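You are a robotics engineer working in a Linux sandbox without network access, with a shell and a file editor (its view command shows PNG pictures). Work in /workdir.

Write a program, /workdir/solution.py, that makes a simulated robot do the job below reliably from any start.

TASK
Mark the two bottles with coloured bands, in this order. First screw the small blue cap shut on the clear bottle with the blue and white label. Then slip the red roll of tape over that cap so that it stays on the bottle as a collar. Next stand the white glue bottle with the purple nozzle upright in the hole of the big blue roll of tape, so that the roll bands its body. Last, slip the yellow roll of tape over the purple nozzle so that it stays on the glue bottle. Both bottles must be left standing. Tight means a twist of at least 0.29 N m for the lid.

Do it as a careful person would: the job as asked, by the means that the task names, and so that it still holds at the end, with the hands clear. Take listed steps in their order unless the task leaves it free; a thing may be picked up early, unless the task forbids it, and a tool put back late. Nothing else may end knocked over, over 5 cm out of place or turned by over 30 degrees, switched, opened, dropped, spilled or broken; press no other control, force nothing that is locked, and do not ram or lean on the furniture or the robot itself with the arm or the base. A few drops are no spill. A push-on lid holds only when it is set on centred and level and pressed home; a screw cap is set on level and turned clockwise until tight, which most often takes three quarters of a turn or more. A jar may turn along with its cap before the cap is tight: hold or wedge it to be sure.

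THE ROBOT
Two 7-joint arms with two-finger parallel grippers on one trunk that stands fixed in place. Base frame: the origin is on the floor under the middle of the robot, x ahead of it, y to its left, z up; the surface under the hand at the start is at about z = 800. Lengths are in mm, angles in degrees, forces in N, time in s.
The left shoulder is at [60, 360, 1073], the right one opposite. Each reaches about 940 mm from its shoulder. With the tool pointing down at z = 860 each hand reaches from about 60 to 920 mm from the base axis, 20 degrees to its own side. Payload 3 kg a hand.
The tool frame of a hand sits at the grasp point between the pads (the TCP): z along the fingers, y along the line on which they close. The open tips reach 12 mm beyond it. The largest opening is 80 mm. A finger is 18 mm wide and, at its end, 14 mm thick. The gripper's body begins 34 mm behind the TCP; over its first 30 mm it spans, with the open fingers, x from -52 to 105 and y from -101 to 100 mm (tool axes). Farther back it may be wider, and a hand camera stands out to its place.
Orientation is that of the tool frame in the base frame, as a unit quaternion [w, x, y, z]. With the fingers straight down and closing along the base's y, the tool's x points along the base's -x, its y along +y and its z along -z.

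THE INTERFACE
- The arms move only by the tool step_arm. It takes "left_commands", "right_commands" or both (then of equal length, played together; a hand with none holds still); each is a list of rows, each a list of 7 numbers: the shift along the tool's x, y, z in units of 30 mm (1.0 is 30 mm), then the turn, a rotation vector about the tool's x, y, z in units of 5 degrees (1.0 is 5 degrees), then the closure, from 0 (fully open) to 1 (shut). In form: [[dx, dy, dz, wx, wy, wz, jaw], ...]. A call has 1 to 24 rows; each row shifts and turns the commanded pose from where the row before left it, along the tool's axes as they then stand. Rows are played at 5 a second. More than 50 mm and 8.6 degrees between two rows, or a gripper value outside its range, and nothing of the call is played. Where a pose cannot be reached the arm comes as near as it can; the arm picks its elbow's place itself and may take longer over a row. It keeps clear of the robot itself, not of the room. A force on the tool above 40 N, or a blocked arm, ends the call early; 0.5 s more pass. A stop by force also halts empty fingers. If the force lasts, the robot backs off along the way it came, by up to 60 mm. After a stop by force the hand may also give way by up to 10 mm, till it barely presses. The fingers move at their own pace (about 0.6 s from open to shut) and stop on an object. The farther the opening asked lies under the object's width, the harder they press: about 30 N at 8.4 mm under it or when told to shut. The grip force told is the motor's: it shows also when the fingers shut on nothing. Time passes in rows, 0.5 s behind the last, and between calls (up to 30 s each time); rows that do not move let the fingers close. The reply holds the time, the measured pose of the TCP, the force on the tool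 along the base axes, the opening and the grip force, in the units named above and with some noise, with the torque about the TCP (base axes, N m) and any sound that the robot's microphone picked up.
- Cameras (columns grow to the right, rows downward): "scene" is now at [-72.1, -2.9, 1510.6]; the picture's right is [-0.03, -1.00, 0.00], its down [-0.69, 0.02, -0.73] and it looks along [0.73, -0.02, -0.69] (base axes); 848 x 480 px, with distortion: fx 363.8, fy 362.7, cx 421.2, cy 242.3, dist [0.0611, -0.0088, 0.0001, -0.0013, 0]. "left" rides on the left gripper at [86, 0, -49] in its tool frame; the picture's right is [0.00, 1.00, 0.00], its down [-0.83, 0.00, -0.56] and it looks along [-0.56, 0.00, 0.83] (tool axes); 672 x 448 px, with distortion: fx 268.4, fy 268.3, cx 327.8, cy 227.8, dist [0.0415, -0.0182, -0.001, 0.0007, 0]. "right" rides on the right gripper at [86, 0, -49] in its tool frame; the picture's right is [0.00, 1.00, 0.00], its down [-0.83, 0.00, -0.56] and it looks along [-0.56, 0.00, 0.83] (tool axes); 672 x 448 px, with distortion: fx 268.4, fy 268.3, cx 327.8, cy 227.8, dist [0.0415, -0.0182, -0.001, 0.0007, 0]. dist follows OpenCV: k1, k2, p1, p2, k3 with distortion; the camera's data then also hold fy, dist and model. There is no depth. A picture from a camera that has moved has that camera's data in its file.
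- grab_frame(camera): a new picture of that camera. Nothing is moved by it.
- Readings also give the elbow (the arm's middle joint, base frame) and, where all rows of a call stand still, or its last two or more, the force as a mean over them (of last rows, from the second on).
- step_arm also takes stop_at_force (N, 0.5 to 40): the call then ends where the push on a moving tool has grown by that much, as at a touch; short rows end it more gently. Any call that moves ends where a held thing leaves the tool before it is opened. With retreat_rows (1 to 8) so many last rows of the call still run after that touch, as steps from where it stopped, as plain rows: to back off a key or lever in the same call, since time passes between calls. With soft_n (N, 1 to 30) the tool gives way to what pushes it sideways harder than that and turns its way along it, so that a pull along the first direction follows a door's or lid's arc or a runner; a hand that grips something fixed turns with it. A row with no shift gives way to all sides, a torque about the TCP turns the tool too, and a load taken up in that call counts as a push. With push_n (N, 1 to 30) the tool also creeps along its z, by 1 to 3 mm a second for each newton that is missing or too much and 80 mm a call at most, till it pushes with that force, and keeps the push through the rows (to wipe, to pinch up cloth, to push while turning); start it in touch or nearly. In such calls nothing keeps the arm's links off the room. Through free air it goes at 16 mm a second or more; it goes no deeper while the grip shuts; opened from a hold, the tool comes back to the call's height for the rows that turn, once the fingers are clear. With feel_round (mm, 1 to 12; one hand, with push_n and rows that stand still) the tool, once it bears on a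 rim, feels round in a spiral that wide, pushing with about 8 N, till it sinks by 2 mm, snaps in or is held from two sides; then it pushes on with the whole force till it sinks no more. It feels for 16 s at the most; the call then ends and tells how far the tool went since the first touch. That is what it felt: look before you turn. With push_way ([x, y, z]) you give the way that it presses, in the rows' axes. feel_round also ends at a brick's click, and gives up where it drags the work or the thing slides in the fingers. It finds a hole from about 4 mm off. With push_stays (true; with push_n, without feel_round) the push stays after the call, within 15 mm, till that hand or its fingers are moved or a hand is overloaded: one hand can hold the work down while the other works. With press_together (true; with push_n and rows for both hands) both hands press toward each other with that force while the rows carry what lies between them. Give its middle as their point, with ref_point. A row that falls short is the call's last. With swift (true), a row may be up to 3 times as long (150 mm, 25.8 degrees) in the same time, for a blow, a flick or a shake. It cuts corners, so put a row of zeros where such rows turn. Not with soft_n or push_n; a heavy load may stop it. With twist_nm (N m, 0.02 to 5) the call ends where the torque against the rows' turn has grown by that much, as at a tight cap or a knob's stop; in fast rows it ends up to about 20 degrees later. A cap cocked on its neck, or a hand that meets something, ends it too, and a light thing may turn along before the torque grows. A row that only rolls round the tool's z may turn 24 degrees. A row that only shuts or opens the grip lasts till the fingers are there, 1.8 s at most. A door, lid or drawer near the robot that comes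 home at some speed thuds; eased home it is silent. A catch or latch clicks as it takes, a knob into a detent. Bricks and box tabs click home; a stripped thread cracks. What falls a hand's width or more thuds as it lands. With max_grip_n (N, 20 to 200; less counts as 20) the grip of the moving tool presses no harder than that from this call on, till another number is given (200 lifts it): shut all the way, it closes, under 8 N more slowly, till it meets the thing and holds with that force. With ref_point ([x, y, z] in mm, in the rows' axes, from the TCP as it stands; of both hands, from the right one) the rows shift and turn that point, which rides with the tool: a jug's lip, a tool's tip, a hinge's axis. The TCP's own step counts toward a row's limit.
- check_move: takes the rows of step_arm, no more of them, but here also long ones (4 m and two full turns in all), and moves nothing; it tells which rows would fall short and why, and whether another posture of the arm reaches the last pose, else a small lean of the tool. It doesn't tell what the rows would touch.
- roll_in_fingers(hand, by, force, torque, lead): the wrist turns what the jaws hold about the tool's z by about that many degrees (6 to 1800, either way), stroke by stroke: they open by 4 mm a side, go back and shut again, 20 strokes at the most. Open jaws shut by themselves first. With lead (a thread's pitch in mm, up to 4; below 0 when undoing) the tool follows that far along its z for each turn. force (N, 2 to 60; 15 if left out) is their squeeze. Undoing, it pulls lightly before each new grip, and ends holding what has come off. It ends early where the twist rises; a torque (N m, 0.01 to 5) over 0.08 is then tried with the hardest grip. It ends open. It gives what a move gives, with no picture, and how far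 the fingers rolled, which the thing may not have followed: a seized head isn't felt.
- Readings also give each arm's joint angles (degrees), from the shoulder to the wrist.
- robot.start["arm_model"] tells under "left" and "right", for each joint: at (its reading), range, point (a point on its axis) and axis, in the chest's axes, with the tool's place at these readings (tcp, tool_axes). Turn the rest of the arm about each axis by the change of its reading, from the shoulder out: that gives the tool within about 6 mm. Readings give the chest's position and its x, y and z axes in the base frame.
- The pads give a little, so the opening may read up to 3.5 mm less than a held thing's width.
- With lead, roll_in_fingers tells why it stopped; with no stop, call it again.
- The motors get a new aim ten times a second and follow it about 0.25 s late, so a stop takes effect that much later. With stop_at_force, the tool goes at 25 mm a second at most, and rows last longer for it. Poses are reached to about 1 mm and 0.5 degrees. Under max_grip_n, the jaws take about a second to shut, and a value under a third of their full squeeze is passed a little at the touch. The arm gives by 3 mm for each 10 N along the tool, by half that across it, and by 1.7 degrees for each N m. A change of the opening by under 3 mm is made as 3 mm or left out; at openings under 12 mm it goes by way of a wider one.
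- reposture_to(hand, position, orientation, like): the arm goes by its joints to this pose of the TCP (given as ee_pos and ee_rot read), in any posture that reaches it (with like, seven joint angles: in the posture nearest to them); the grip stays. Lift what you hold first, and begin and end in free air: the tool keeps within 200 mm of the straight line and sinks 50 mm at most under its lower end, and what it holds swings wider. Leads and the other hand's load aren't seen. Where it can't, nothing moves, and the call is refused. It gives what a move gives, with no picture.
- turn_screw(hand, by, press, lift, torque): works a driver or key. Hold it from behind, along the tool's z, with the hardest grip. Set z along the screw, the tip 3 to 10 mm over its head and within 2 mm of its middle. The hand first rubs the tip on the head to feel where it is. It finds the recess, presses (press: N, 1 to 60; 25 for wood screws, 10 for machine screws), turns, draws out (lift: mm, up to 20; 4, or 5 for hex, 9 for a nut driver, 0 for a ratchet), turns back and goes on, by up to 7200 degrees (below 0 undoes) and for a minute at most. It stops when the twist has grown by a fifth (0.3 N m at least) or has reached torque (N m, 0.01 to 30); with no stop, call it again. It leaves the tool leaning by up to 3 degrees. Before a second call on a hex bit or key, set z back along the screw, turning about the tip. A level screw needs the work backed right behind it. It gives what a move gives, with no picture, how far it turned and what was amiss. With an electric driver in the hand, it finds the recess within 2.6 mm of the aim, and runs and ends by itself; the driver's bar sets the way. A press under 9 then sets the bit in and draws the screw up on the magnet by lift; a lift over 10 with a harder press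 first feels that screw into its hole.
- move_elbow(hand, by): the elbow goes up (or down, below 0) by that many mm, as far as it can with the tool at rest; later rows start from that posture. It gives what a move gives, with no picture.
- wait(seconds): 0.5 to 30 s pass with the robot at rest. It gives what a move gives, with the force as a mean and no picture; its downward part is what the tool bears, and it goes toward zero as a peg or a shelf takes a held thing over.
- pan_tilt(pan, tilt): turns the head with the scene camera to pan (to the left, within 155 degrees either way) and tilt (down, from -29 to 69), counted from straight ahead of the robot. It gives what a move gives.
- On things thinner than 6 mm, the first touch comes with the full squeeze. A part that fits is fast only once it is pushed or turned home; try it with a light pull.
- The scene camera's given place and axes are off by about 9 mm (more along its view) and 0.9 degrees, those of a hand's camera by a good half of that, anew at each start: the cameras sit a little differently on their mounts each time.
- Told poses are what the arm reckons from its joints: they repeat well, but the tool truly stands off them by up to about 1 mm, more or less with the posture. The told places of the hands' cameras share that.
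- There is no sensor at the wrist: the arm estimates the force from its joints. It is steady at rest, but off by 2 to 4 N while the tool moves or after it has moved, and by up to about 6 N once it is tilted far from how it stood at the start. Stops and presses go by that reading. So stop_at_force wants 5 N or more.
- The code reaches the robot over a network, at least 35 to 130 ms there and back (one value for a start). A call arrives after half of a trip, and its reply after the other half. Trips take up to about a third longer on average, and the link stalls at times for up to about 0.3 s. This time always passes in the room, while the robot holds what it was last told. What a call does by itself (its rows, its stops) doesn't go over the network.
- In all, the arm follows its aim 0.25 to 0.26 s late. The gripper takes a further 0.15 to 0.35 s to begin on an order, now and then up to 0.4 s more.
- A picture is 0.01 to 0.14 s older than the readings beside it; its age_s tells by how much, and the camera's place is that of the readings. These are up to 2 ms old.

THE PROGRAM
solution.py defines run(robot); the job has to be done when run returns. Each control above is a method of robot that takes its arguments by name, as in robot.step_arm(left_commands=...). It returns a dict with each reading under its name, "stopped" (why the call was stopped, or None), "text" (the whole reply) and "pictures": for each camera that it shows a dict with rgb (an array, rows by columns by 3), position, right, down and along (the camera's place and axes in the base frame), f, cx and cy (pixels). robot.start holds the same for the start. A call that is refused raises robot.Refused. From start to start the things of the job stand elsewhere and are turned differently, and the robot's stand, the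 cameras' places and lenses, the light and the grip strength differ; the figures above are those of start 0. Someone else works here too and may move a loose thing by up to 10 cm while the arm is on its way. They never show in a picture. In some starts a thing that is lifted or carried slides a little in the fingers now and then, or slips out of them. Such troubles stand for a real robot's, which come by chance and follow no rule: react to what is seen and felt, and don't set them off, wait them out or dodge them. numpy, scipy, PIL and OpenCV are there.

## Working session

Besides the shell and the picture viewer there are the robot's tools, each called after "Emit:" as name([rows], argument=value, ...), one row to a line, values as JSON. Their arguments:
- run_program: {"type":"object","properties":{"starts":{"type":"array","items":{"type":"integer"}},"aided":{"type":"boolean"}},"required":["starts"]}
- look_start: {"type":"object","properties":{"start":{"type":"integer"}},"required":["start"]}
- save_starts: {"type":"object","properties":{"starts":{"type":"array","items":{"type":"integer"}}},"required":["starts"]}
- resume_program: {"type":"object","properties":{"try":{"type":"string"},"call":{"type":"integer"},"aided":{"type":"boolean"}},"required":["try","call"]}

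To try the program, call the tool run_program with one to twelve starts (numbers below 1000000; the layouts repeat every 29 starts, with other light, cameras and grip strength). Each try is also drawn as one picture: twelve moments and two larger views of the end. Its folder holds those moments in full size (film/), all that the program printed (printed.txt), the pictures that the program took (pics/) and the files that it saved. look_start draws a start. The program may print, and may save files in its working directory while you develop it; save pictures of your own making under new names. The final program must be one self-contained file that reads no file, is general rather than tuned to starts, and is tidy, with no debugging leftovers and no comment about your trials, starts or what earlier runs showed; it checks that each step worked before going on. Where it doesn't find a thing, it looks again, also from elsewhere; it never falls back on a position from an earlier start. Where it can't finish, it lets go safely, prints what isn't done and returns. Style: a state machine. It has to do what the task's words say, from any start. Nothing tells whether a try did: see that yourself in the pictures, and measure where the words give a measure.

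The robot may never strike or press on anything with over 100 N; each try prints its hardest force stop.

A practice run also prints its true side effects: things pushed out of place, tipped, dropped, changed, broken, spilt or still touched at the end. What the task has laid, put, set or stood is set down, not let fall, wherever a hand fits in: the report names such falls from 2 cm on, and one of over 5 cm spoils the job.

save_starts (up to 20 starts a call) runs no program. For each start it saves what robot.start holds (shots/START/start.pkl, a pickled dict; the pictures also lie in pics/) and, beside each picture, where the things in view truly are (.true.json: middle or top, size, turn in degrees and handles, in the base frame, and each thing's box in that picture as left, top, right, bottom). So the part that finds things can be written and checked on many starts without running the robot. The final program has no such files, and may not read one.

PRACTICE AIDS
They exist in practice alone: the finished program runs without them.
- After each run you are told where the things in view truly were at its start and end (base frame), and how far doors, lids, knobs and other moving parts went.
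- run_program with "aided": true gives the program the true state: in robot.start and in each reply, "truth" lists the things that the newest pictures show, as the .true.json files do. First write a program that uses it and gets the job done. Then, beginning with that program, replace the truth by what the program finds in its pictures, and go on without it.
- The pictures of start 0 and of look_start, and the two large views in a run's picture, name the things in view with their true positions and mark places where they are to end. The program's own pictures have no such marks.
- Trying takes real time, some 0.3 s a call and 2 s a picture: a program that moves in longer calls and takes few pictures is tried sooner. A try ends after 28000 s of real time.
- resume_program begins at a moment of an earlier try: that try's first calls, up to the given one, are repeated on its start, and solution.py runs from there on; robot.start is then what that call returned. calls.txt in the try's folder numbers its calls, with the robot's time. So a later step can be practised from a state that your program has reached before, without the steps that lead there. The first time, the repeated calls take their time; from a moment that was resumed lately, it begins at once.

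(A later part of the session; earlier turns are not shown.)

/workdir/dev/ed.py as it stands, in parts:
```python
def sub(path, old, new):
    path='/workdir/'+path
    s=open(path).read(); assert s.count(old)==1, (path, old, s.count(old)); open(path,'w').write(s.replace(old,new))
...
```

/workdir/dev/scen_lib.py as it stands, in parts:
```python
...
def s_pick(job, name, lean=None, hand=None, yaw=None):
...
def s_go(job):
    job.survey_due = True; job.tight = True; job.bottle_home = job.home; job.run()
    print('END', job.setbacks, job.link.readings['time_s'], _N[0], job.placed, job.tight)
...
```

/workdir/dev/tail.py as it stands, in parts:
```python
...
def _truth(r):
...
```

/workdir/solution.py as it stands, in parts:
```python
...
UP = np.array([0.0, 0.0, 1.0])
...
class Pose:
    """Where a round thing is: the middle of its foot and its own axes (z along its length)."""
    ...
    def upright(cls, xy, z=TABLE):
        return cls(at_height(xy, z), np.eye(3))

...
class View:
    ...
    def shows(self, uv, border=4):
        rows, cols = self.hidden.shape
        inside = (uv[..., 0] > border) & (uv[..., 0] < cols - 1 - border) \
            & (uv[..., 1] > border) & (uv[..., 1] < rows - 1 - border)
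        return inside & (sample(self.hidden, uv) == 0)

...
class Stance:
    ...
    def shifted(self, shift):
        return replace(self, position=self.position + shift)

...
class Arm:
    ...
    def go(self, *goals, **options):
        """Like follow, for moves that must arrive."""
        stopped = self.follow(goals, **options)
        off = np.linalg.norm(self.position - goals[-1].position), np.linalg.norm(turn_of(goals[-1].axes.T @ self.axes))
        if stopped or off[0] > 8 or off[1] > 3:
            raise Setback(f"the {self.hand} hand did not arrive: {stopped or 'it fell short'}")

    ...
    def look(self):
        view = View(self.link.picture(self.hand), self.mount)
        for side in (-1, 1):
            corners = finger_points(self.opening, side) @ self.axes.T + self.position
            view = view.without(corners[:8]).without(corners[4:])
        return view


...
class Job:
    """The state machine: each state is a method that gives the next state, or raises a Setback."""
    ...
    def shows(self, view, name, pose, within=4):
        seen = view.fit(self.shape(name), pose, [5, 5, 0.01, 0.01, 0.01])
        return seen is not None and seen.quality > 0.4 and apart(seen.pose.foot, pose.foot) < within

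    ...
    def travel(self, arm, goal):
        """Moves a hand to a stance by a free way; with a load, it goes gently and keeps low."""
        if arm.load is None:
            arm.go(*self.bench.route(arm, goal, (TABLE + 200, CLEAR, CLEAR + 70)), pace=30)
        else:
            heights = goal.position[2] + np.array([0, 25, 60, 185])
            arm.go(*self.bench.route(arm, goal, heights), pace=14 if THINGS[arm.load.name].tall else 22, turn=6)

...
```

```bash
cd /workdir && cat dev/tail.py dev/scen_lib.py dev/scen.py dev/sum.py dev/ed.py dev/show.py
```

```text
# ======== DEBUG TAIL (development only) ========
np.set_printoptions(precision=1, suppress=True, linewidth=190)
import builtins as _b, traceback as _tb
def print(*a):
    with open('log.txt', 'a') as f: _b.print(*a, file=f)
    if str(a[0]).split(':')[0] in State.__members__ or str(a[0]).startswith(('END', 'Not ')): _b.print(*a)
_T = {}; _N = [0]; _JOB = [None]; _LOG = []
def _name(t):
    n = t['name']
    if n == 'insulating tape':
        c = np.array(t['centre'])
        if c[0] > 985: return None
        if 'red' in _T and 'yellow' in _T:
            return min(('red', 'yellow'), key=lambda k: np.linalg.norm(_T[k]['centre'] - c) - (400 if _JOB[0] and any(a.load and a.load.name == k and np.linalg.norm(a.position - c) < 40 for a in _JOB[0].arms) else 0))
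        return 'red' if c[1] > 0 else 'yellow'
    return {'alcohol bottle': 'bottle', 'glue bottle': 'glue', 'masking tape': 'big', 'lid': 'cap'}.get(n)
def _truth(r):
    for t in r.get('truth') or []:
        n = _name(t)
        if not n or 'centre' not in t: continue
        t = dict(t, centre=np.array(t['centre'], float))
        held = [a for a in (_JOB[0].arms if _JOB[0] else []) if a.load and a.load.name == n]
        if held:
            a = held[0]; b = a.load.pose.carried(a.position, a.axes).points(UP * THINGS[n].height / 2)
            d = t['centre'] - b
            if _LOG[-1:] == [] or _LOG[-1][0] is not a.load or np.linalg.norm(_LOG[-1][1] - d) > 1.6 or abs(_LOG[-1][2] - t['tilt']) > 1.5:
                print(f"      #{_N[0]} HELD {n} true-believed {d} tilt {t['tilt']} w {a.opening}"); _LOG.append((a.load, d, t['tilt']))
        elif n in _T and (np.linalg.norm(_T[n]['centre'] - t['centre']) > 2.5 or abs(_T[n]['tilt'] - t['tilt']) > 2):
            print(f"      #{_N[0]} TRUE {n} {_T[n]['centre']} -> {t['centre']} tilt {t['tilt']}")
        _T[n] = t
_call = Link.call
def _c(self, control, **k):
    _N[0] += 1
    r = _call(self, control, **k); _truth(r)
    if r.get('stopped'):
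        h = 'left' if 'left hand' in r['stopped'] else 'right'
        print(f"      #{_N[0]} stop at {r[h + '_ee_pos']} {'' if 'as much as was asked' in r['stopped'] else str(r['stopped'])[:130]}")
    i = r['text'].find('sound')
    if i >= 0: print(f"      #{_N[0]} {r['text'][i:i+70]!r}")
    return r
Link.call = _c
def _p(self, camera):
    _N[0] += 1
    r = self.robot.grab_frame(camera=camera); _truth(r)
    return r['pictures'][camera]
Link.picture = _p
def _wrap(cls, name, after):
    f = getattr(cls, name)
    def g(self, *a, **k):
        r = f(self, *a, **k); after(self, r, *a, **k); return r
    setattr(cls, name, g)
def _before(cls, name):
    f = getattr(cls, name)
    def g(self, *a, **k):
        print(f"#{_N[0]} t={self.link.readings['time_s']:.0f} {name.upper()}"); return f(self, *a, **k)
    setattr(cls, name, g)
def _err(job, n): return (job.bench.poses[n].foot[:2] - _T[n]['centre'][:2]) if n in _T else job.bench.poses[n].foot
def _st(s): return f"({s.position} yaw {s.yaw:.0f} lean {s.lean:.0f})"
for _s in State:
    if hasattr(Job, _s.name.lower()): _before(Job, _s.name.lower())
_wrap(Job, 'survey', lambda j, r: print('   ', {n: str(_err(j, n)) for n in j.bench.poses}, [a.mount for a in j.arms]))
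_wrap(Job, 'find', lambda j, r, v, n, *a: print(f"    #{_N[0]} find {n} " + ('none' if r is None else f"off {apart(r.pose.foot, j.bench.poses[n].foot):.1f} worth {r.worth:.2f} err {r.pose.foot[:2] - (_T[n]['centre'][:2] if n in _T else 0)}")))
_wrap(Job, 'shows', lambda j, r, v, n, *a: r or print(f"    #{_N[0]} does not show {n}"))
_wrap(Job, 'check_load', lambda j, r, a, v, b: r or print(f"    #{_N[0]} SLID, lean now {a.load.lean:.1f}"))
_rec, _loc = recognise, locate
def recognise(v, rise, w):
    found = _rec(v, rise, w)
    if rise < 1: print('    found', {n: (len(g), round(support(g), 2)) for n, g in found.items()})
    return found
def locate(v, n, near):
    g = _loc(v, n, near); print('    LOCATE', n, g and (round(support(g), 2), g[-1].pose.foot, g[-1].pose.axes[:, 2] * 100)); return g
_ts = Job.take_stock
def _take_stock(j, found):
    r = _ts(j, found); print('    placed', j.placed, 'missing', r)
    if j.link.robot.start['time_s'] > 1 and 'red' in j.placed: j.tight = True
    return r
Job.take_stock = _take_stock
_wrap(Planner, 'transfer', lambda j, r, s: j is _JOB[0].bench and print('    plan', s.thing, s.spot and np.array(s.spot), r and (r[0].hand, _st(r[1]))))
_wrap(Planner, 'tightening', lambda j, r: j is _JOB[0].bench and print('    plan', r and (r.holder.hand, _st(r.hold), _st(r.site), r.arc)))
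def _hp(j, r, arm, view, name, guess):
    if r is guess: print(f'    #{_N[0]} held: none'); return
    a, b = (p.carried(arm.position, arm.axes) for p in (r, guess)); g = UP * THINGS[name].grip
    print(f"    #{_N[0]} held {name} seen-guess {(a.points(g) - b.points(g)) @ turned(UP * arm.stance.yaw)} tilt {a.tilt:.1f} grip {arm.read('grip_force')} w {arm.opening}")
_wrap(Job, 'held_pose', _hp)
def _stk(j, r, s, arc):
    print(f"    #{_N[0]} stroke {sum(arc):.0f} twist {r:.3f} rel {(_T['cap']['yaw'] - _T['bottle']['yaw']) % 360 if 'cap' in _T and 'bottle' in _T else 0} bottle {_T.get('bottle', {}).get('yaw')} grip {_G[0]}")
_wrap(Job, 'stroke', _stk)
_G = [0]
_fo = Arm.follow
def _follow(a, goals, *x, **k):
    r = _fo(a, goals, *x, **k); d = a.position - goals[-1].position; e = turn_of(goals[-1].axes.T @ a.axes)
    if not r and (np.linalg.norm(d) > 3.5 or np.linalg.norm(e) > 1.5): print(f"      #{_N[0]} OFF {d} {e} {a.joints}")
    return r
Arm.follow = _follow
_sj = Arm.set_jaws
def _set(a, o, **k):
    if o: _G[0] = float(a.read('grip_force'))
    _sj(a, o, **k)
Arm.set_jaws = _set
_lw = Arm.lower
def _lower(a, goal):
    z = a.position[2]; n = _N[0]; r = _lw(a, goal)
    print(f"    #{_N[0]} LOWER {a.load.name} pushes {_N[0] - n} ends {a.position[2] - goal.position[2] - 10:.1f} force {a.read('force')}"); return r
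Arm.lower = _lower
_wrap(Job, 'start_thread', lambda j, r, a: print('    threaded to', _st(a.stance)))
def run(robot):
    job = _JOB[0] = Job(robot); _truth(robot.start)
    job.run()
    print('END', job.setbacks, job.link.readings['time_s'], _N[0], job.placed, job.tight)

# ======== scenario helpers (development only) ========
import json as _json
def s_pick(job, name, lean=None, hand=None, yaw=None):
    b = job.bench
    opts = [(b.pick_stance(a, name, l), a) for a in job.arms for l in ([lean] if lean is not None else LEANS) if hand in (None, a.hand)]
    (site, _), arm = max(opts, key=lambda o: o[0][1] - 0.6 * abs(o[0][0].lean))
    if yaw is not None: site = replace(site, yaw=yaw)
    job.use(arm); job.enter(arm, site, THINGS[name].opening); job.travel(arm, site.at_height(max(site.position[2] + 40, b.poses[name].foot[2] + 90)))
    if b.poses[name].foot[2] < 850 and not job.aim(arm, name, b.viewpoints(arm, name, site)): return s_pick(job, name, lean, hand, yaw)
    site = replace(site, position=b.grip_point(name)); job.travel(arm, site.shifted(75 * UP)); arm.go(site, pace=8)
    arm.set_jaws(0); arm.load = Load(name, b.poses[name].within(arm.position, arm.axes), site.yaw); return arm, site
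def s_release(job, arm):
    arm.load = None; arm.set_jaws(80); arm.go(arm.stance.at_height(CLEAR + 20), pace=20)
def s_drop(job, name, point, lean=0, dlean=0):
    arm, site = s_pick(job, name, lean)
    ss, rr = job.bench.rate_yaws(arm, np.array(point, float), site.lean + dlean, 80, lambda s: [s, s.at_height(CLEAR + 20)], ['big', name]); goal = ss[np.argmax(rr)]; print('drop', _st(goal), rr.max())
    arm.go(site.at_height(CLEAR), goal.at_height(CLEAR), pace=25); arm.go(goal, pace=10); s_release(job, arm)
    job.bench.poses[name] = Pose.upright(point)
def s_knock(job, name, way, hand, far=85):
    arm = job.arms[HANDS.index(hand)]; foot = job.bench.poses[name].foot
    yaw = min(arm.yaws, key=lambda y: abs(y - bearing(arm.model.shoulder, foot) + arm.side * 30) + 5 * min((y - way) % 90, (way - y) % 90))
    a = Stance(at_height(foot - 45 * heading(way), TABLE + 147), yaw)
    job.use(arm); job.enter(arm, a, 0); arm.go(a.at_height(CLEAR), a, pace=25); arm.go(a.shifted((far + 20) * heading(way)), pace=8)
    arm.go(arm.stance.at_height(CLEAR + 20), pace=20)
def s_rounds(job):
    n = _N[0]
    for arm in job.arms: job.look_round(arm, ROUNDS[0])
    print('ROUND', n, _json.dumps({k: dict(t, centre=t['centre'].tolist()) for k, t in _T.items()}))
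def s_go(job):
    job.survey_due = True; job.tight = True; job.bottle_home = job.home; job.run()
    print('END', job.setbacks, job.link.readings['time_s'], _N[0], job.placed, job.tight)
def s_job(robot):
    job = _JOB[0] = Job(robot); _truth(robot.start); job.survey(); job.home = tuple(job.bench.poses["bottle"].foot); return job
def run(robot):
    job = s_job(robot); b = job.bench
    for way, out, lean in ((-100, 66, 30), (180, 68, 30), (-40, 68, 30)):
        s_drop(job, 'yellow', b.poses['big'].foot + out * heading(way) + 48 * UP, lean)
        job.setbacks = 0; s_go(job)
        if 'yellow' not in job.placed: break
import sys,glob,re
for d in sorted(glob.glob(f'/workdir/runs/{sys.argv[1]}_start*'),key=lambda d:int(d.split('start')[1])):
    L=open(d+'/log.txt').read().splitlines(); print('==',d.split('/')[-1])
    last=''
    for i,l in enumerate(L):
        if re.match(r'(SURVEY|FETCH|PLACE|VERIFY|HOLD|TURN|RECOVER|GIVE_UP|RIGHT):',l):
            h=[x for x in L[max(0,i-3):i] if 'HELD' in x or ' stop at' in x]
            print('  ',l[:75].replace('did not arrive: stopped in','').replace('hand','h'),'|',' '.join(re.sub(r' +',' ',x.split('stopped')[0]) for x in h)[:130])
        elif 'SLID' in l: print('  ',re.sub(r' +',' ',L[i-1])[:80],l.strip())
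        elif 'HELD' in l and 'left the tool' not in L[min(i+1,len(L)-1)]:
            v=[float(x) for x in re.search(r'\[(.*?)\]',l).group(1).split()]
            if abs(v[2])>1.8 and 'bottle' not in l or max(map(abs,v))>3.5 or int(re.search(r'tilt (\d+)',l).group(1))>2: print('  ',re.sub(r' +',' ',l))
        elif re.search(r'find \w+ off (\d\d+)',l): print('  ',l.strip()[:70])
        elif 'held: none' in l or 'find' in l and 'none' in l and not re.search('find (bottle|big|glue) none',l) or 'missing' in l and 'None' not in l: print('  ',l.strip())
        elif 'sound' in l or ' OFF ' in l: print('  ',l.strip()[:90])
    print('  ',' '.join(f"{l.split()[2][0]}{l.split()[4]}:{l.split()[6]}" for l in L if 'LOWER' in l),'twist',' '.join(l.split()[4][:4]+'@'+l.split()[6][:-2] for l in L if ' stroke ' in l),[l.split()[-1] for l in L if ' stroke ' in l][-1:],L[-1][:22])
def sub(path, old, new):
    path='/workdir/'+path
    s=open(path).read(); assert s.count(old)==1, (path, old, s.count(old)); open(path,'w').write(s.replace(old,new))
def method(path, name, new):
    """replace a method (4-space indented def) by new text"""
    import re
    path='/workdir/'+path; s=open(path).read()
    m=re.search(r'^    def '+name+r'\(.*?\n(?=\n    (def |@|# )|\n\n\S|\Z)', s, re.S|re.M); assert m,(path,name)
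    open(path,'w').write(s[:m.start()]+new+s[m.end():])
import sys,subprocess; sys.path.insert(0,'/workdir/dev')
from cam import picfile
# usage: show.py cols scale run:call,call ...
fs=[picfile(a.split(':')[0],int(c)) for a in sys.argv[3:] for c in a.split(':')[1].split(',')]
subprocess.run(['python3','/workdir/dev/mont.py','/workdir/v/a.png',sys.argv[1],sys.argv[2],*fs])
```

```bash
cd /workdir && python3 - <<'E'
import sys; sys.path.insert(0,'dev')
from ed import sub
sub('dev/scen_lib.py', "job.travel(arm, site.shifted(75 * UP)); arm.go(site, pace=8)\n", "job.travel(arm, site.shifted(75 * UP))\n    if b.poses[name].foot[2] < 850:\n        job.travel(arm, site.shifted(25 * UP))\n        if not job.shows(arm.look(), name, b.poses[name]): return s_pick(job, name, lean, hand, yaw)\n    arm.go(site, pace=8)\n")
E
cat src/*.py dev/tail.py dev/scen_lib.py dev/scen.py > solution.py && python3 -c "import solution"; tail -20 runs/033_start39/log.txt
```

```text
#0 t=274 SURVEY
    found {'cap': (4, 0.79), 'capped': (6, 1.1), 'collared': (7, 4.07), 'yellow': (3, 2.94), 'glue': (6, 3.91), 'big': (9, 3.14)}
    placed {'glue', 'red', 'cap'} missing None
    {'bottle': '[ 0.1 -0.2]', 'yellow': '[-0.2 -0.4]', 'big': '[-0.4 -0. ]', 'glue': '[-0.7 -1. ]', 'red': '[-0.9 -0.2]'} [array([-0.3, -1.7, -0.1, -0.2, -0.2,  0.6]), array([-0.9,  5.2, -5.4,  0. ,  0.3,  0.4])]
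    #37 find yellow off 0.2 worth 1.00 err [-0.1 -0.2]
      #39 TRUE yellow [ 610. -483.  809.] -> [ 675. -487.  809.] tilt 0
      #39 OFF [ 2.4 -1.2 14. ] [ 2.9  0.  -1.6] [ -16.6   25.5    0.4  124.5   58.5   33.5 -128. ]
```

Emit:
resume_program(try="024_start39", call=167, aided=true)

```text
start 39: the program crashed; ended at 572 s after 163 calls; force stops 0; side effects: none; picture: runs/034_start39/film.png
truly, at the start (base frame, mm): alcohol bottle middle [707.0, 78.0, 874.0], turned 118.0 degrees; insulating tape middle [675.0, 289.0, 809.0], turned 30.0 degrees; glue bottle middle [721.0, -248.0, 887.0], turned 91.0 degrees; masking tape middle [654.0, -62.0, 812.0], turned 68.0 degrees; insulating tape middle [610.0, -483.0, 809.0], turned -115.0 degrees; lid middle [670.0, 200.0, 808.0], turned -90.0 degrees
truly, at the end (base frame, mm): alcohol bottle middle [706.0, 78.0, 874.0], turned 106.0 degrees; insulating tape middle [707.0, 78.0, 930.0], turned 16.0 degrees; glue bottle middle [656.0, -60.0, 887.0], turned 91.0 degrees; masking tape middle [654.0, -62.0, 812.0], turned 68.0 degrees; insulating tape middle [656.0, -61.0, 930.0], turned -98.0 degrees
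truly, parts that move: right tricopter motor turns from 0 (shut) to 360 (open) degrees: -0 at the start, -0 to -0 on the way, -0 at the end; arming switch slides from 0 (shut) to 10 (open) mm: 0 at the start, 0 to 0 on the way, 0 at the end; beeper switch slides from 0 (shut) to 10 (open) mm: 0 at the start, 0 to 0 on the way, 0 at the end; pitch stick turns from -26 (shut) to 26 (open) degrees: 0 at the start, 0 to 0 on the way, 0 at the end; throttle stick turns from -26 (shut) to 26 (open) degrees: -26 at the start, -26 to -26 on the way, -26 at the end; radio power switch slides from 0 (shut) to 10 (open) mm: 0 at the start, 0 to 0 on the way, 0 at the end; flight camera turns from 0 (shut) to 50 (open) degrees: 17 at the start, 17 to 17 on the way, 17 at the end; tail tricopter motor turns from 0 (shut) to 360 (open) degrees: -0 at the start, -0 to -0 on the way, -0 at the end
END 0 559.8 160 {'glue', 'yellow', 'red', 'cap'} True
Traceback (most recent call last):
  File "solution.py", line 1747, in run
    s_drop(job, 'yellow', b.poses['big'].foot + out * heading(way) + 48 * UP, lean)
    ~~~~~~^^^^^^^^^^^^^^^^^^^^^^^^^^^^^^^^^^^^^^^^^^^^^^^^^^^^^^^^^^^^^^^^^^^^^^^^^
  File "solution.py", line 1725, in s_drop
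    arm, site = s_pick(job, name, lean)
                ~~~~~~^^^^^^^^^^^^^^^^^
  File "solution.py", line 1714, in s_pick
    job.use(arm); job.enter(arm, site, THINGS[name].opening); job.travel(arm, site.at_height(max(site.position[2] + 40, b.poses[name].foot[2] + 90)))
                  ~~~~~~~~~^^^^^^^^^^^^^^^^^^^^^^^^^^^^^^^^^
  File "solution.py", line 1494, in enter
    arm.reposture(arm.gate(goal))
    ~~~~~~~~~~~~~^^^^^^^^^^^^^^^^
  File "solution.py", line 702, in reposture
    self.link.call("reposture_to", hand=self.hand, position=goal.position.tolist(),
    ~~~~~~~~~~~~~~^^^^^^^^^^^^^^^^^^^^^^^^^^^^^^^^^^^^^^^^^^^^^^^^^^^^^^^^^^^^^^^^^
  File "solution.py", line 1630, in _c
    r = _call(self, control, **k); _truth(r)
  File "solution.py", line 538, in call
    raise Setback(f"{control} was refused: {refusal}") from None
<run_path>.Setback: reposture_to was refused: it found no way there; nothing moved
```

```bash
cd /workdir && sed -n 5,200p runs/034_start39/log.txt | cut -c1-190
```

```text
    #37 find yellow off 0.7 worth 0.99 err [0.2 0.3]
      #39 TRUE yellow [ 610. -483.  809.] -> [ 673. -486.  809.] tilt 0
    #40 does not show yellow
    #45 find yellow off 62.5 worth 1.00 err [-0.4  0.4]
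    #47 find yellow off 63.1 worth 0.98 err [0.3 0.6]
    #52 find yellow off 0.4 worth 1.00 err [-0.2  0.6]
drop ([ 642.2 -127.5  848. ] yaw 75 lean 30) 54.040180492579324
      #58 HELD yellow true-believed [-0.2  0.2 -0.4] tilt 1 w 60.2
      #61 TRUE yellow [ 644. -128.  841.] -> [ 641. -148.  809.] tilt 0
#62 t=404 SURVEY
    found {'cap': (4, 0.93), 'capped': (6, 1.06), 'collared': (9, 4.46), 'yellow': (8, 4.94), 'glue': (6, 3.7), 'big': (8, 2.48)}
    placed {'glue', 'red', 'cap'} missing None
    {'bottle': '[ 0.2 -0.5]', 'yellow': '[-0.4  0.3]', 'big': '[-0.2 -0.5]', 'glue': '[-0.2 -0.6]', 'red': '[-0.8 -0.5]'} [array([-0.4, -1.3, -0.1, -0.3, -0.2,  0.6]), array([-0.6,  6.5, -4.
#94 t=450 FETCH
    plan yellow None ('right', '([ 640.6 -147.7  816. ] yaw 75 lean 30)')
    #98 find yellow off 0.5 worth 1.00 err [-0.8  0.5]
    #100 find yellow off 1.2 worth 0.90 err [-0.3  1.6]
    #106 held yellow seen-guess [-1.4  0.3  0.8] tilt 0.2 grip 0.1 w 80.0
    #108 held yellow seen-guess [ 0.7  0.2 -0.1] tilt 0.1 grip 25.9 w 61.0
#108 t=479 PLACE
      #109 HELD yellow true-believed [-0.3 -0.7  0.2] tilt 0 w 61.0
    #110 held yellow seen-guess [ 1.8 -0.3 -1.4] tilt 1.6 grip 25.9 w 61.0
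    #110 SLID, lean now 31.9
#110 t=483 PLACE
      #111 HELD yellow true-believed [-1.1 -2.2  1.9] tilt 2 w 61.0
    #112 held yellow seen-guess [ 0.3 -0.1  0.2] tilt 0.3 grip 26.0 w 61.0
    #112 find glue off 0.5 worth 0.71 err [-0.7 -0.7]
    #114 held yellow seen-guess [ 0.5  0.  -0.2] tilt 0.3 grip 26.1 w 61.0
    #114 find glue off 0.8 worth 0.89 err [-1.  -1.4]
      #116 stop at [654.8, -63.6, 964.8] 
      #117 stop at [655.1, -63.4, 964.4] 
    #117 LOWER yellow pushes 2 ends 26.5 force [ 1.   0.3 -0.4]
      #119 stop at [652.6, -66.3, 965.2] 
      #120 stop at [652.5, -66.1, 965.2] 
    #120 LOWER yellow pushes 2 ends 27.3 force [-0.7  0.2 -0.1]
      #123 stop at [656.8, -60.0, 936.3] 
      #124 stop at [656.9, -59.9, 936.3] 
    #124 LOWER yellow pushes 3 ends -1.6 force [-0.4  0.6  0.8]
#126 t=512 VERIFY
#128 t=514 SURVEY
    found {'cap': (3, 0.73), 'capped': (6, 1.08), 'collared': (10, 4.5), 'banded': (6, 3.87), 'glue': (5, 1.62), 'big': (8, 2.99)}
    placed {'glue', 'yellow', 'red', 'cap'} missing None
    {'bottle': '[ 0.3 -0.9]', 'big': '[-0.4 -0.6]', 'glue': '[ 0.1 -1.7]', 'red': '[-0.7 -0.9]', 'yellow': '[ 0.1 -0.7]'} [array([-0.4, -1.3, -0.1, -0.3, -0.2,  0.6]), array([-0.6,  6.5, -4.
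END 0 559.8 160 {'glue', 'yellow', 'red', 'cap'} True
```

```bash
cd /workdir && grep -h -E "drop|TRUE|LOCATE|plan|:" runs/031_start39/log.txt runs/032_start39/log.txt | cut -c1-170 | head -50; cat runs/032_start39/calls.txt | wc -l
```

```text
    found {'cap': (3, 0.62), 'capped': (6, 4.37), 'red': (8, 7.47), 'yellow': (4, 2.98), 'glue': (9, 5.34), 'big': (11, 8.36)}
    {'bottle': '[-0.9  0.1]', 'red': '[-0.7  0.1]', 'yellow': '[-0.3 -0.4]', 'big': '[-0.2 -0.3]', 'glue': '[-0.9 -0.8]'} [array([-0.3, -2.1, -0. , -0.3, -0.1,  0.6]), ar
drop ([ 633.8 -126.3  846. ] yaw 45 lean 0) 76.78555004696821
      #42 TRUE yellow [ 636. -128.  839.] -> [ 634. -132.  825.] tilt 32
      #47 TRUE red [675. 289. 809.] -> [738. 286. 809.] tilt 0
drop ([880.  96. 850.] yaw -210 lean 0) -inf
    found {'cap': (4, 0.61), 'capped': (6, 4.14), 'red': (8, 7.55), 'yellow': (3, 2.89), 'glue': (9, 5.55), 'big': (11, 8.52)}
    {'bottle': '[-1.1 -0. ]', 'red': '[-0.7  0.1]', 'yellow': '[-0.2 -0.6]', 'big': '[-0.3 -0.3]', 'glue': '[-1.  -0.8]'} [array([-0.3, -2. , -0. , -0.3, -0.1,  0.6]), ar
drop ([ 633.7 -126.3  846. ] yaw 45 lean 0) 76.78551415008766
      #42 TRUE yellow [ 634. -125.  840.] -> [ 632. -130.  825.] tilt 33
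      #47 TRUE red [675. 289. 809.] -> [738. 286. 809.] tilt 0
drop ([632. 668. 840.] yaw -30 lean 0) 76.15141258341244
      #63 TRUE red [632. 667. 835.] -> [660. 671. 818.] tilt 17
      #69 TRUE glue [ 721. -248.  887.] -> [ 819. -287.  821.] tilt 90
      #75 TRUE bottle [707.  78. 874.] -> [701. 178. 828.] tilt 90
      #75 TRUE cap [707.  78. 943.] -> [693. 247. 829.] tilt 90
      #76 TRUE bottle [701. 178. 828.] -> [738. 181. 828.] tilt 90
      #76 TRUE cap [693. 247. 829.] -> [730. 251. 828.] tilt 90
    found {'cap': (2, 1.09), 'yellow': (2, 0.43), 'big': (12, 3.81)}
    LOCATE capped (2.85, array([748. , 107.1, 840.6]), array([-12.6,  98.8,  -8.9]))
    LOCATE red []
    LOCATE yellow (7.04, array([ 633.6, -125.2,  817.2]), array([-16.2, -52.7,  83.5]))
    LOCATE glue []
    found {'cap': (6, 1.76), 'red': (4, 0.52), 'yellow': (4, 0.66), 'big': (20, 6.3)}
    LOCATE capped (4.32, array([741.9, 107. , 849.2]), array([ -8.4,  98.6, -14.7]))
    LOCATE red (5.2, array([657.3, 672.9, 808. ]), array([29.2,  5. , 95.5]))
    LOCATE yellow (14.72, array([ 633.6, -125.1,  816.7]), array([-16.4, -52.6,  83.5]))
    LOCATE glue (3.21, array([ 738.7, -247.1,  822.1]), array([ 89.6, -44.4,  -0.4]))
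    plan bottle [741.9 107.  800. ] ('left', '([729.2 255.8 826.9] yaw -90 lean 15)')
    {'bottle': '[  3.9 -74. ]', 'red': '[-2.7  1.9]', 'yellow': '[1.6 4.9]', 'big': '[-0.5 -0.4]', 'glue': '[-80.3  39.9]'} [array([-0.3, -2. , -0. , -0.3, -0.1,  0.6]), 
    plan bottle [741.9 107.  800. ] ('left', '([729.2 255.8 826.9] yaw -90 lean 15)')
      #152 TRUE cap [729. 250. 828.] -> [739. 171. 960.] tilt 13
      #153 TRUE cap [739. 171. 960.] -> [729. 107. 964.] tilt 17
      #154 TRUE cap [729. 107. 964.] -> [743. 106. 965.] tilt 17
      #155 TRUE cap [743. 106. 965.] -> [743. 106. 943.] tilt 17
      #157 TRUE bottle [756. 122. 877.] -> [769. 139. 874.] tilt 0
      #157 TRUE cap [743. 106. 943.] -> [769. 139. 943.] tilt 0
VERIFY: the clear bottle is not in its place
    found {'cap': (5, 1.05), 'capped': (8, 5.22), 'red': (2, 0.22), 'yellow': (2, 0.4), 'big': (11, 3.31)}
    LOCATE red (1.96, array([658. , 674.8, 806.6]), array([29. ,  3.4, 95.6]))
    LOCATE yellow (7.0, array([ 633.6, -125.3,  816.5]), array([-15.5, -52.1,  83.9]))
    LOCATE glue []
    found {'cap': (8, 2.34), 'capped': (18, 11.54), 'red': (5, 0.65), 'yellow': (4, 0.63), 'big': (19, 5.72)}
    LOCATE red (5.1, array([657.4, 672.9, 807.7]), array([29.1,  5.1, 95.5]))
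    LOCATE yellow (14.72, array([ 633.6, -125.2,  816.7]), array([-16.4, -52.3,  83.6]))
    LOCATE glue (3.18, array([ 738.8, -246.8,  821.9]), array([ 89.5, -44.7,  -0.3]))
    plan glue [ 738.8 -246.8  800. ] None
    plan glue [ 758.8 -246.8  800. ] None
    plan glue [ 758.8 -226.8  800. ] None
    plan glue [ 778.8 -246.8  800. ] None
914
```

```bash
cd /workdir && grep -n -E "^(17[5-9]|18[0-9])\b" runs/032_start39/calls.txt | cut -c1-150 | head -20; sed -n 175,190p runs/032_start39/calls.txt | cut -c1-150
```

```text
175:175 322.1 s step_arm
176:176 324.2 s step_arm
177:177 329.5 s step_arm
178:178 330.5 s step_arm
179:179 335.2 s step_arm
180:180 336.6 s step_arm
181:181 339.5 s step_arm
182:182 341.4 s step_arm
183:183 343.5 s reposture_to
184:184 346.3 s reposture_to
185:185 349.4 s step_arm
186:186 352.9 s step_arm
187:187 354.9 s step_arm
188:188 356.8 s step_arm
189:189 358.9 s reposture_to
175 322.1 s step_arm
176 324.2 s step_arm
177 329.5 s step_arm
178 330.5 s step_arm
179 335.2 s step_arm
180 336.6 s step_arm
181 339.5 s step_arm
182 341.4 s step_arm
183 343.5 s reposture_to
184 346.3 s reposture_to
185 349.4 s step_arm
186 352.9 s step_arm
187 354.9 s step_arm
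188 356.8 s step_arm
189 358.9 s reposture_to
190 361.0 s reposture_to
```

```bash
cd /workdir && cat > dev/scen.py <<'E'
def run(robot):
    job = _JOB[0] = Job(robot); _truth(robot.start); job.home = None
    job.bench.poses = {'red': Pose.upright((632, 668)), 'yellow': Pose.upright((634, -126))}
    s_go(job)
E
cat src/*.py dev/tail.py dev/scen_lib.py dev/scen.py > solution.py && python3 -c "import solution"
```

```text
(no output)
```

Emit:
resume_program(try="032_start39", call=182, aided=true)

```text
start 39: the program ran to its end; ended at 696 s after 194 calls; force stops 0; side effects: none; picture: runs/035_start39/film.png
truly, at the start (base frame, mm): alcohol bottle middle [707.0, 78.0, 874.0], turned 118.0 degrees; insulating tape middle [675.0, 289.0, 809.0], turned 30.0 degrees; glue bottle middle [721.0, -248.0, 887.0], turned 91.0 degrees; masking tape middle [654.0, -62.0, 812.0], turned 68.0 degrees; insulating tape middle [610.0, -483.0, 809.0], turned -115.0 degrees; lid middle [670.0, 200.0, 808.0], turned -90.0 degrees
truly, at the end (base frame, mm): alcohol bottle middle [707.0, 78.0, 874.0], turned 106.0 degrees; insulating tape middle [708.0, 78.0, 930.0], turned -17.0 degrees; glue bottle middle [654.0, -61.0, 887.0], turned 107.0 degrees; masking tape middle [654.0, -62.0, 812.0], turned 68.0 degrees; insulating tape middle [653.0, -62.0, 930.0], turned -115.0 degrees; lid middle [707.0, 78.0, 943.0], turned -116.0 degrees; blue battery plug middle [885.0, -28.0, 804.0], turned 0.0 degrees; red lead of the blue battery middle [896.0, 25.0, 804.0]; black lead of the blue battery middle [906.0, 25.0, 803.0]; right tricopter motor middle [960.0, -229.0, 822.0], turned to -0.0 degrees (shut 0.0, open 360.0); flight battery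 middle [885.0, 100.0, 814.0], turned -90.0 degrees; thin bamboo skewer middle [999.0, -104.0, 809.0], turned 131.0 degrees; tricopter frame middle [1049.0, -354.0, 835.0], turned -180.0 degrees; white cable tie middle [1040.0, -177.0, 802.0], turned 130.0 degrees; front left propeller middle [1059.0, 7.0, 835.0], turned -90.0 degrees; front left motor middle [1059.0, 7.0, 827.0], turned to -0.0 degrees (shut 0.0, open 360.0)
truly, parts that move: arming switch slides from 0 (shut) to 10 (open) mm: 0 at the start, 0 to 0 on the way, 0 at the end; beeper switch slides from 0 (shut) to 10 (open) mm: 0 at the start, 0 to 0 on the way, 0 at the end; pitch stick turns from -26 (shut) to 26 (open) degrees: 0 at the start, 0 to 0 on the way, 0 at the end; throttle stick turns from -26 (shut) to 26 (open) degrees: -26 at the start, -26 to -26 on the way, -26 at the end; radio power switch slides from 0 (shut) to 10 (open) mm: 0 at the start, 0 to 0 on the way, 0 at the end; board holder thumbscrew turns from 0 (shut) to 300 (open) degrees: 300 at the start, 300 to 300 on the way, 300 at the end; flight camera turns from 0 (shut) to 50 (open) degrees: 17 at the start, 17 to 17 on the way, 17 at the end; tail tricopter motor turns from 0 (shut) to 360 (open) degrees: -0 at the start, -0 to -0 on the way, -0 at the end
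END 0 695.4 194 {'yellow', 'glue', 'red', 'cap'} True
```

```bash
cd /workdir && cut -c1-170 runs/035_start39/log.txt | head -90
```

```text
#0 t=341 SURVEY
    found {'cap': (4, 0.76), 'capped': (6, 4.66), 'glue': (8, 5.19), 'big': (11, 3.05)}
    LOCATE red []
    LOCATE yellow (6.93, array([ 633.6, -125.1,  817.2]), array([-15.4, -51.9,  84.1]))
    placed set() missing red
    found {'cap': (8, 2.17), 'capped': (14, 10.64), 'red': (3, 0.23), 'yellow': (3, 0.4), 'glue': (15, 10.74), 'big': (18, 4.91)}
    LOCATE red (3.29, array([656.2, 675.1, 809. ]), array([29. ,  3.8, 95.6]))
    LOCATE yellow (13.8, array([ 633.7, -125.2,  817.1]), array([-16.1, -52.5,  83.6]))
    placed {'cap'} missing None
    {'bottle': '[-0.5 -0.5]', 'red': '[-3.8  4.1]', 'yellow': '[1.7 4.8]', 'big': '[-0.3 -0.3]', 'glue': '[-0.1 -0.3]'} [array([-0.8, -1.4, -1.7, -0.3, -0.3,  0.6]), arra
#61 t=471 FETCH
    plan red None ('left', '([660.9 675.7 824.3] yaw 0 lean 0)')
    #65 find red off 4.1 worth 1.00 err [-3.1 -0. ]
    #67 find red off 1.0 worth 0.99 err [-3.7 -0.9]
    #71 held: none
    #73 held: none
#73 t=516 PLACE
      #74 HELD red true-believed [ 0.8 -0.9 -2.5] tilt 9 w 61.4
      #75 HELD red true-believed [ 0.7 -1.4 -1.6] tilt 3 w 61.4
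    #76 held: none
    #76 find bottle off 0.4 worth 0.97 err [-0.9 -0.5]
    #78 held: none
    #78 find bottle off 2.2 worth 0.64 err [ 0.8 -1.9]
      #80 TRUE cap [707.  78. 943.] -> [707.  75. 944.] tilt 1
      #80 stop at [706.8, 77.8, 939.7] 
      #81 stop at [707.3, 77.7, 939.7] 
    #81 LOWER red pushes 2 ends 2.3 force [1.5 3.1 0.7]
      #82 TRUE cap [708.  75. 944.] -> [707.  78. 943.] tilt 0
#83 t=537 VERIFY
#85 t=538 FETCH
    plan glue None ('right', '([ 720.9 -248.3  947. ] yaw 45 lean 0)')
    #90 find glue off 0.8 worth 0.68 err [-0.4  0.5]
    #92 find glue off 0.1 worth 0.56 err [-0.4  0.6]
    #98 held glue seen-guess [-2.8 -0.9  2. ] tilt 0.2 grip 0.1 w 56.0
    #100 held glue seen-guess [ 0.2  0.1 -0.3] tilt 1.3 grip 25.9 w 29.0
#100 t=558 PLACE
      #101 HELD glue true-believed [ 0.7 -0.2  0.5] tilt 0 w 29.0
    #102 held glue seen-guess [-0.5  0.1  0.4] tilt 1.6 grip 26.3 w 29.0
    #102 find big off 0.8 worth 0.65 err [-0.6  0.5]
    #104 held glue seen-guess [ 1.   0.1 -1.1] tilt 0.5 grip 26.1 w 29.0
    #104 find big off 0.8 worth 0.51 err [-0.2 -0.2]
      #106 stop at [652.9, -61.0, 947.6] 
      #107 stop at [653.5, -61.1, 947.6] 
    #107 LOWER glue pushes 2 ends 0.2 force [-0.6 -0.9 -2.4]
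#109 t=574 VERIFY
    #113 find big off 0.7 worth 0.52 err [-0.2 -0. ]
#113 t=577 FETCH
    plan yellow None None
    plan yellow [ 640. -180.  800.] ('right', '([ 631.1 -133.6  830.5] yaw 75 lean 30)')
#113 t=577 FETCH
    plan yellow [ 640. -180.  800.] ('right', '([ 631.1 -133.6  830.5] yaw 75 lean 30)')
    #117 find yellow off 0.4 worth 0.99 err [1.5 4.4]
    #119 find yellow off 0.2 worth 0.99 err [1.5 4.6]
    #123 held yellow seen-guess [ 0.2 -0.1 -0.3] tilt 33.0 grip 0.0 w 79.8
    #125 held yellow seen-guess [-0.1  0.   0.1] tilt 32.9 grip 25.6 w 61.1
#125 t=596 PLACE
      #126 HELD yellow true-believed [ 0.4 -0.9 -1.5] tilt 0 w 61.1
      #127 stop at [641.0, -180.5, 818.0] 
      #128 stop at [640.5, -180.1, 818.0] 
    #128 LOWER yellow pushes 2 ends 1.9 force [ 0.1 -0.9  1.3]
#130 t=606 VERIFY
#132 t=609 FETCH
    plan yellow None ('right', '([ 640. -180.  816.] yaw 75 lean 30)')
    #136 find yellow off 1.5 worth 1.00 err [-0.  -0.5]
    #138 find yellow off 1.1 worth 0.65 err [0.7 0.3]
    #144 held yellow seen-guess [-1.1  0.5  1.6] tilt 0.1 grip 0.0 w 80.0
    #146 held yellow seen-guess [ 0.3 -0.3 -0.1] tilt 0.3 grip 25.8 w 61.1
#146 t=626 PLACE
      #147 HELD yellow true-believed [-1.  -0.5  0.3] tilt 0 w 61.1
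    #148 held yellow seen-guess [-0.2 -0.3 -0. ] tilt 0.1 grip 25.9 w 61.1
    #148 find glue off 1.1 worth 0.52 err [-0.4 -1.6]
    #150 held yellow seen-guess [ 1.4  0.2 -1.7] tilt 2.7 grip 25.8 w 61.1
    #150 SLID, lean now 32.8
#150 t=633 PLACE
      #151 HELD yellow true-believed [-1.4 -1.2  1.4] tilt 3 w 61.1
    #152 held yellow seen-guess [0.1 0.1 0. ] tilt 0.6 grip 26.0 w 61.1
    #152 find glue off 0.6 worth 0.56 err [-1.  -1.5]
    #154 held yellow seen-guess [ 0.1  0.2 -0. ] tilt 0.6 grip 26.5 w 61.1
    #154 find glue off 0.4 worth 0.66 err [-0.5 -1.6]
      #157 stop at [652.9, -61.1, 937.3] 
      #158 stop at [652.6, -61.4, 937.3] 
    #158 LOWER yellow pushes 3 ends -1.8 force [0.  1.  1.5]
#160 t=649 VERIFY
#162 t=651 SURVEY
    found {'cap': (4, 0.87), 'capped': (6, 1.0), 'collared': (10, 4.17), 'banded': (7, 3.58), 'glue': (5, 1.3), 'big': (9, 3.19)}
    placed {'yellow', 'glue', 'red', 'cap'} missing None
    {'bottle': '[0.6 0.1]', 'big': '[-0.5  0.6]', 'glue': '[-1.6 -1.6]', 'red': '[-0.4  0.1]', 'yellow': '[-0.6 -0.6]'} [array([-0.8, -1.4, -1.7, -0.3, -0.3,  0.6]), arra
END 0 695.4 194 {'yellow', 'glue', 'red', 'cap'} True
```

```bash
cd /workdir && head -24 runs/030_start39/log.txt | cut -c1-170; sed -n 1,3p runs/030_start39/calls.txt; grep -c . runs/030_start39/calls.txt
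```

```text
#0 t=205 SURVEY
    found {'cap': (3, 0.65), 'capped': (6, 4.26), 'red': (8, 7.55), 'yellow': (4, 3.0), 'glue': (9, 5.41), 'big': (11, 8.3)}
    placed {'cap'} missing None
    {'bottle': '[-0.9  0. ]', 'red': '[-0.7  0. ]', 'yellow': '[-0.5 -0.5]', 'big': '[-0.3 -0.2]', 'glue': '[-0.9 -0.8]'} [array([-0.2, -2. ,  0.1, -0.3, -0.1,  0.6]), ar
    #35 find yellow off 0.4 worth 0.97 err [-0.1 -0.5]
drop ([ 638.7 -114.2  848. ] yaw 60 lean 0) 76.78998472234011
      #39 HELD yellow true-believed [-0.4 -0.1 -0.4] tilt 1 w 61.1
      #42 TRUE yellow [ 640. -115.  841.] -> [ 631. -146.  809.] tilt 0
      #47 TRUE red [675. 289. 809.] -> [738. 286. 809.] tilt 0
    #49 find red off 63.7 worth 1.00 err [-0.   0.3]
    #51 find red off 63.5 worth 1.00 err [-0.3  0.4]
    #56 find red off 0.2 worth 1.00 err [-0.1  0.3]
drop ([674.3 329.  833. ] yaw -105 lean -60) 74.8366175509025
      #60 HELD red true-believed [ 0.8 -0.3 -0.1] tilt 90 w 61.4
      #63 TRUE red [676. 336. 834.] -> [680. 335. 831.] tilt 90
      #69 TRUE glue [ 721. -248.  887.] -> [ 627. -284.  821.] tilt 90
      #75 TRUE bottle [707.  78. 874.] -> [761. 160. 828.] tilt 90
      #75 TRUE cap [707.  78. 943.] -> [804. 214. 828.] tilt 90
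      #76 TRUE bottle [761. 160. 828.] -> [753. 167. 828.] tilt 90
      #76 TRUE cap [804. 214. 828.] -> [796. 221. 828.] tilt 90
#76 t=370 SURVEY
    found {'cap': (2, 0.86), 'yellow': (9, 5.53), 'big': (12, 8.76)}
    LOCATE capped (2.7, array([705.8, 107.7, 833.2]), array([62.2, 78.2, -4. ]))
    LOCATE red (4.43, array([677. , 326.1, 831.1]), array([25.3, 96.7,  0.6]))
1 1.4 s reposture_to
2 3.2 s step_arm
3 3.2 s grab_frame
456
```

```bash
cd /workdir && cat > dev/scen.py <<'E'
def run(robot):
    job = _JOB[0] = Job(robot); _truth(robot.start); job.home = (707, 78, 800); job.placed = {'cap'}
    job.bench.poses = {'bottle': Pose.upright((707, 78)), 'red': Pose.upright((674, 329)), 'glue': Pose.upright((721, -248))}
    s_go(job)
E
cat src/*.py dev/tail.py dev/scen_lib.py dev/scen.py > solution.py && python3 -c "import solution"
```

```text
(no output)
```

Emit:
resume_program(try="030_start39", call=193, aided=true)

```text
start 39: the program ran to its end; ended at 762 s after 165 calls; force stops 0; side effects: insulating tape tipped; alcohol tipped; glue bottle tipped; alcohol was pushed out of place; picture: runs/036_start39/film.png
truly, at the start (base frame, mm): alcohol bottle middle [707.0, 78.0, 874.0], turned 118.0 degrees; insulating tape middle [675.0, 289.0, 809.0], turned 30.0 degrees; glue bottle middle [721.0, -248.0, 887.0], turned 91.0 degrees; masking tape middle [654.0, -62.0, 812.0], turned 68.0 degrees; insulating tape middle [610.0, -483.0, 809.0], turned -115.0 degrees; lid middle [670.0, 200.0, 808.0], turned -90.0 degrees
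truly, at the end (base frame, mm): alcohol bottle middle [753.0, 167.0, 828.0], turned 141.0 degrees; insulating tape middle [680.0, 335.0, 831.0], turned -15.0 degrees; glue bottle middle [627.0, -284.0, 821.0], turned 119.0 degrees; masking tape middle [654.0, -62.0, 812.0], turned 68.0 degrees; insulating tape middle [631.0, -146.0, 809.0], turned -59.0 degrees
truly, parts that move: arming switch slides from 0 (shut) to 10 (open) mm: 0 at the start, 0 to 0 on the way, 0 at the end; beeper switch slides from 0 (shut) to 10 (open) mm: 0 at the start, 0 to 0 on the way, 0 at the end; pitch stick turns from -26 (shut) to 26 (open) degrees: 0 at the start, 0 to 0 on the way, 0 at the end; throttle stick turns from -26 (shut) to 26 (open) degrees: -26 at the start, -26 to -26 on the way, -26 at the end; radio power switch slides from 0 (shut) to 10 (open) mm: 0 at the start, 0 to 0 on the way, 0 at the end; board holder thumbscrew turns from 0 (shut) to 300 (open) degrees: 300 at the start, 300 to 300 on the way, 300 at the end; flight camera turns from 0 (shut) to 50 (open) degrees: 17 at the start, 17 to 17 on the way, 17 at the end; tail tricopter motor turns from 0 (shut) to 360 (open) degrees: -0 at the start, -0 to -0 on the way, -0 at the end
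SURVEY: no hand can stand the clear bottle up
SURVEY: no hand can stand the clear bottle up
SURVEY: no hand can stand the clear bottle up
SURVEY: no hand can stand the clear bottle up
SURVEY: no hand can stand the clear bottle up
Not done: putting the red roll in its place, putting the glue bottle in its place, putting the yellow roll in its place
END 15 762.1 165 {'cap'} True
```

```bash
cd /workdir && head -30 runs/036_start39/log.txt | cut -c1-170;  sed -n 24,40p runs/030_start39/log.txt | cut -c1-170
```

```text
#0 t=370 SURVEY
    found {'cap': (2, 0.86), 'yellow': (9, 5.45), 'big': (12, 8.92)}
    LOCATE capped (2.68, array([705. , 108.1, 834.9]), array([62.7, 77.7, -5.3]))
    LOCATE red (4.36, array([677.2, 326.1, 830.8]), array([25.3, 96.8,  0.5]))
    LOCATE glue (2.26, array([ 703.5, -240.3,  821.1]), array([-87. , -49.4,  -0.5]))
    placed {'cap'} missing None
    plan bottle [704.9 108.  800. ] None
    plan bottle [724.9 108.  800. ] None
    plan bottle [724.9 128.  800. ] None
    plan bottle [744.9 108.  800. ] None
    plan bottle [664.9 128.  800. ] None
    plan bottle [744.9 128.  800. ] None
    plan bottle [744.9  68.  800. ] None
    plan bottle [764.9 108.  800. ] None
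    plan bottle [644.9 128.  800. ] None
    plan bottle [764.9 128.  800. ] None
SURVEY: no hand can stand the clear bottle up
#30 t=417 RECOVER
#33 t=454 SURVEY
    found {'cap': (2, 0.81), 'yellow': (8, 5.37), 'big': (11, 8.35)}
    LOCATE capped (3.35, array([704.3, 108.2, 834.6]), array([63.1, 77.4, -5. ]))
    LOCATE red (4.23, array([677.4, 325.9, 830.5]), array([25.3, 96.7,  1. ]))
    LOCATE glue (2.19, array([ 703.6, -240.4,  821.7]), array([-86.9, -49.4,  -0.8]))
    placed {'cap'} missing None
    plan bottle [704.2 108.1 800. ] None
    plan bottle [704.2 128.1 800. ] None
    plan bottle [724.2 128.1 800. ] None
    plan bottle [704.2 148.1 800. ] None
    plan bottle [744.2  88.1 800. ] None
    plan bottle [744.2 128.1 800. ] None
    LOCATE red (4.43, array([677. , 326.1, 831.1]), array([25.3, 96.7,  0.6]))
    LOCATE glue (2.22, array([ 703.2, -240. ,  822.1]), array([-86.8, -49.7,  -0.7]))
    placed {'cap'} missing None
    plan bottle [705.8 107.7 800. ] ('left', '([799.7 225.8 827.1] yaw 45 lean 0)')
    {'bottle': '[-47.2 -59.3]', 'red': '[-3.  -8.9]', 'yellow': '[-0.2  0.1]', 'big': '[-0.4 -0.3]', 'glue': '[76.2 44. ]'} [array([-0.2, -2. ,  0.1, -0.3, -0.1,  0.6]), 
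#106 t=411 FETCH
    plan bottle [705.8 107.7 800. ] ('left', '([799.7 225.8 827.1] yaw 45 lean 0)')
    #111 find bottle off 0.1 worth 0.68 err [-47.3 -59.3]
    #113 find bottle off 0.7 worth 0.66 err [-47.3 -58.7]
    #117 held: none
    #119 held: none
      #120 HELD bottle true-believed [10.2 -8.3 -9.9] tilt 29 w 26.9
      #120 TRUE cap [795. 222. 828.] -> [783.  99. 945.] tilt 29
      #121 HELD bottle true-believed [ -9.5 -13.2  -0.8] tilt 10 w 26.9
      #121 TRUE cap [783.  99. 945.] -> [690. 109. 980.] tilt 10
      #122 HELD bottle true-believed [-12.3 -10.9   0. ] tilt 14 w 26.9
      #122 TRUE cap [690. 109. 980.] -> [691. 121. 981.] tilt 14
```

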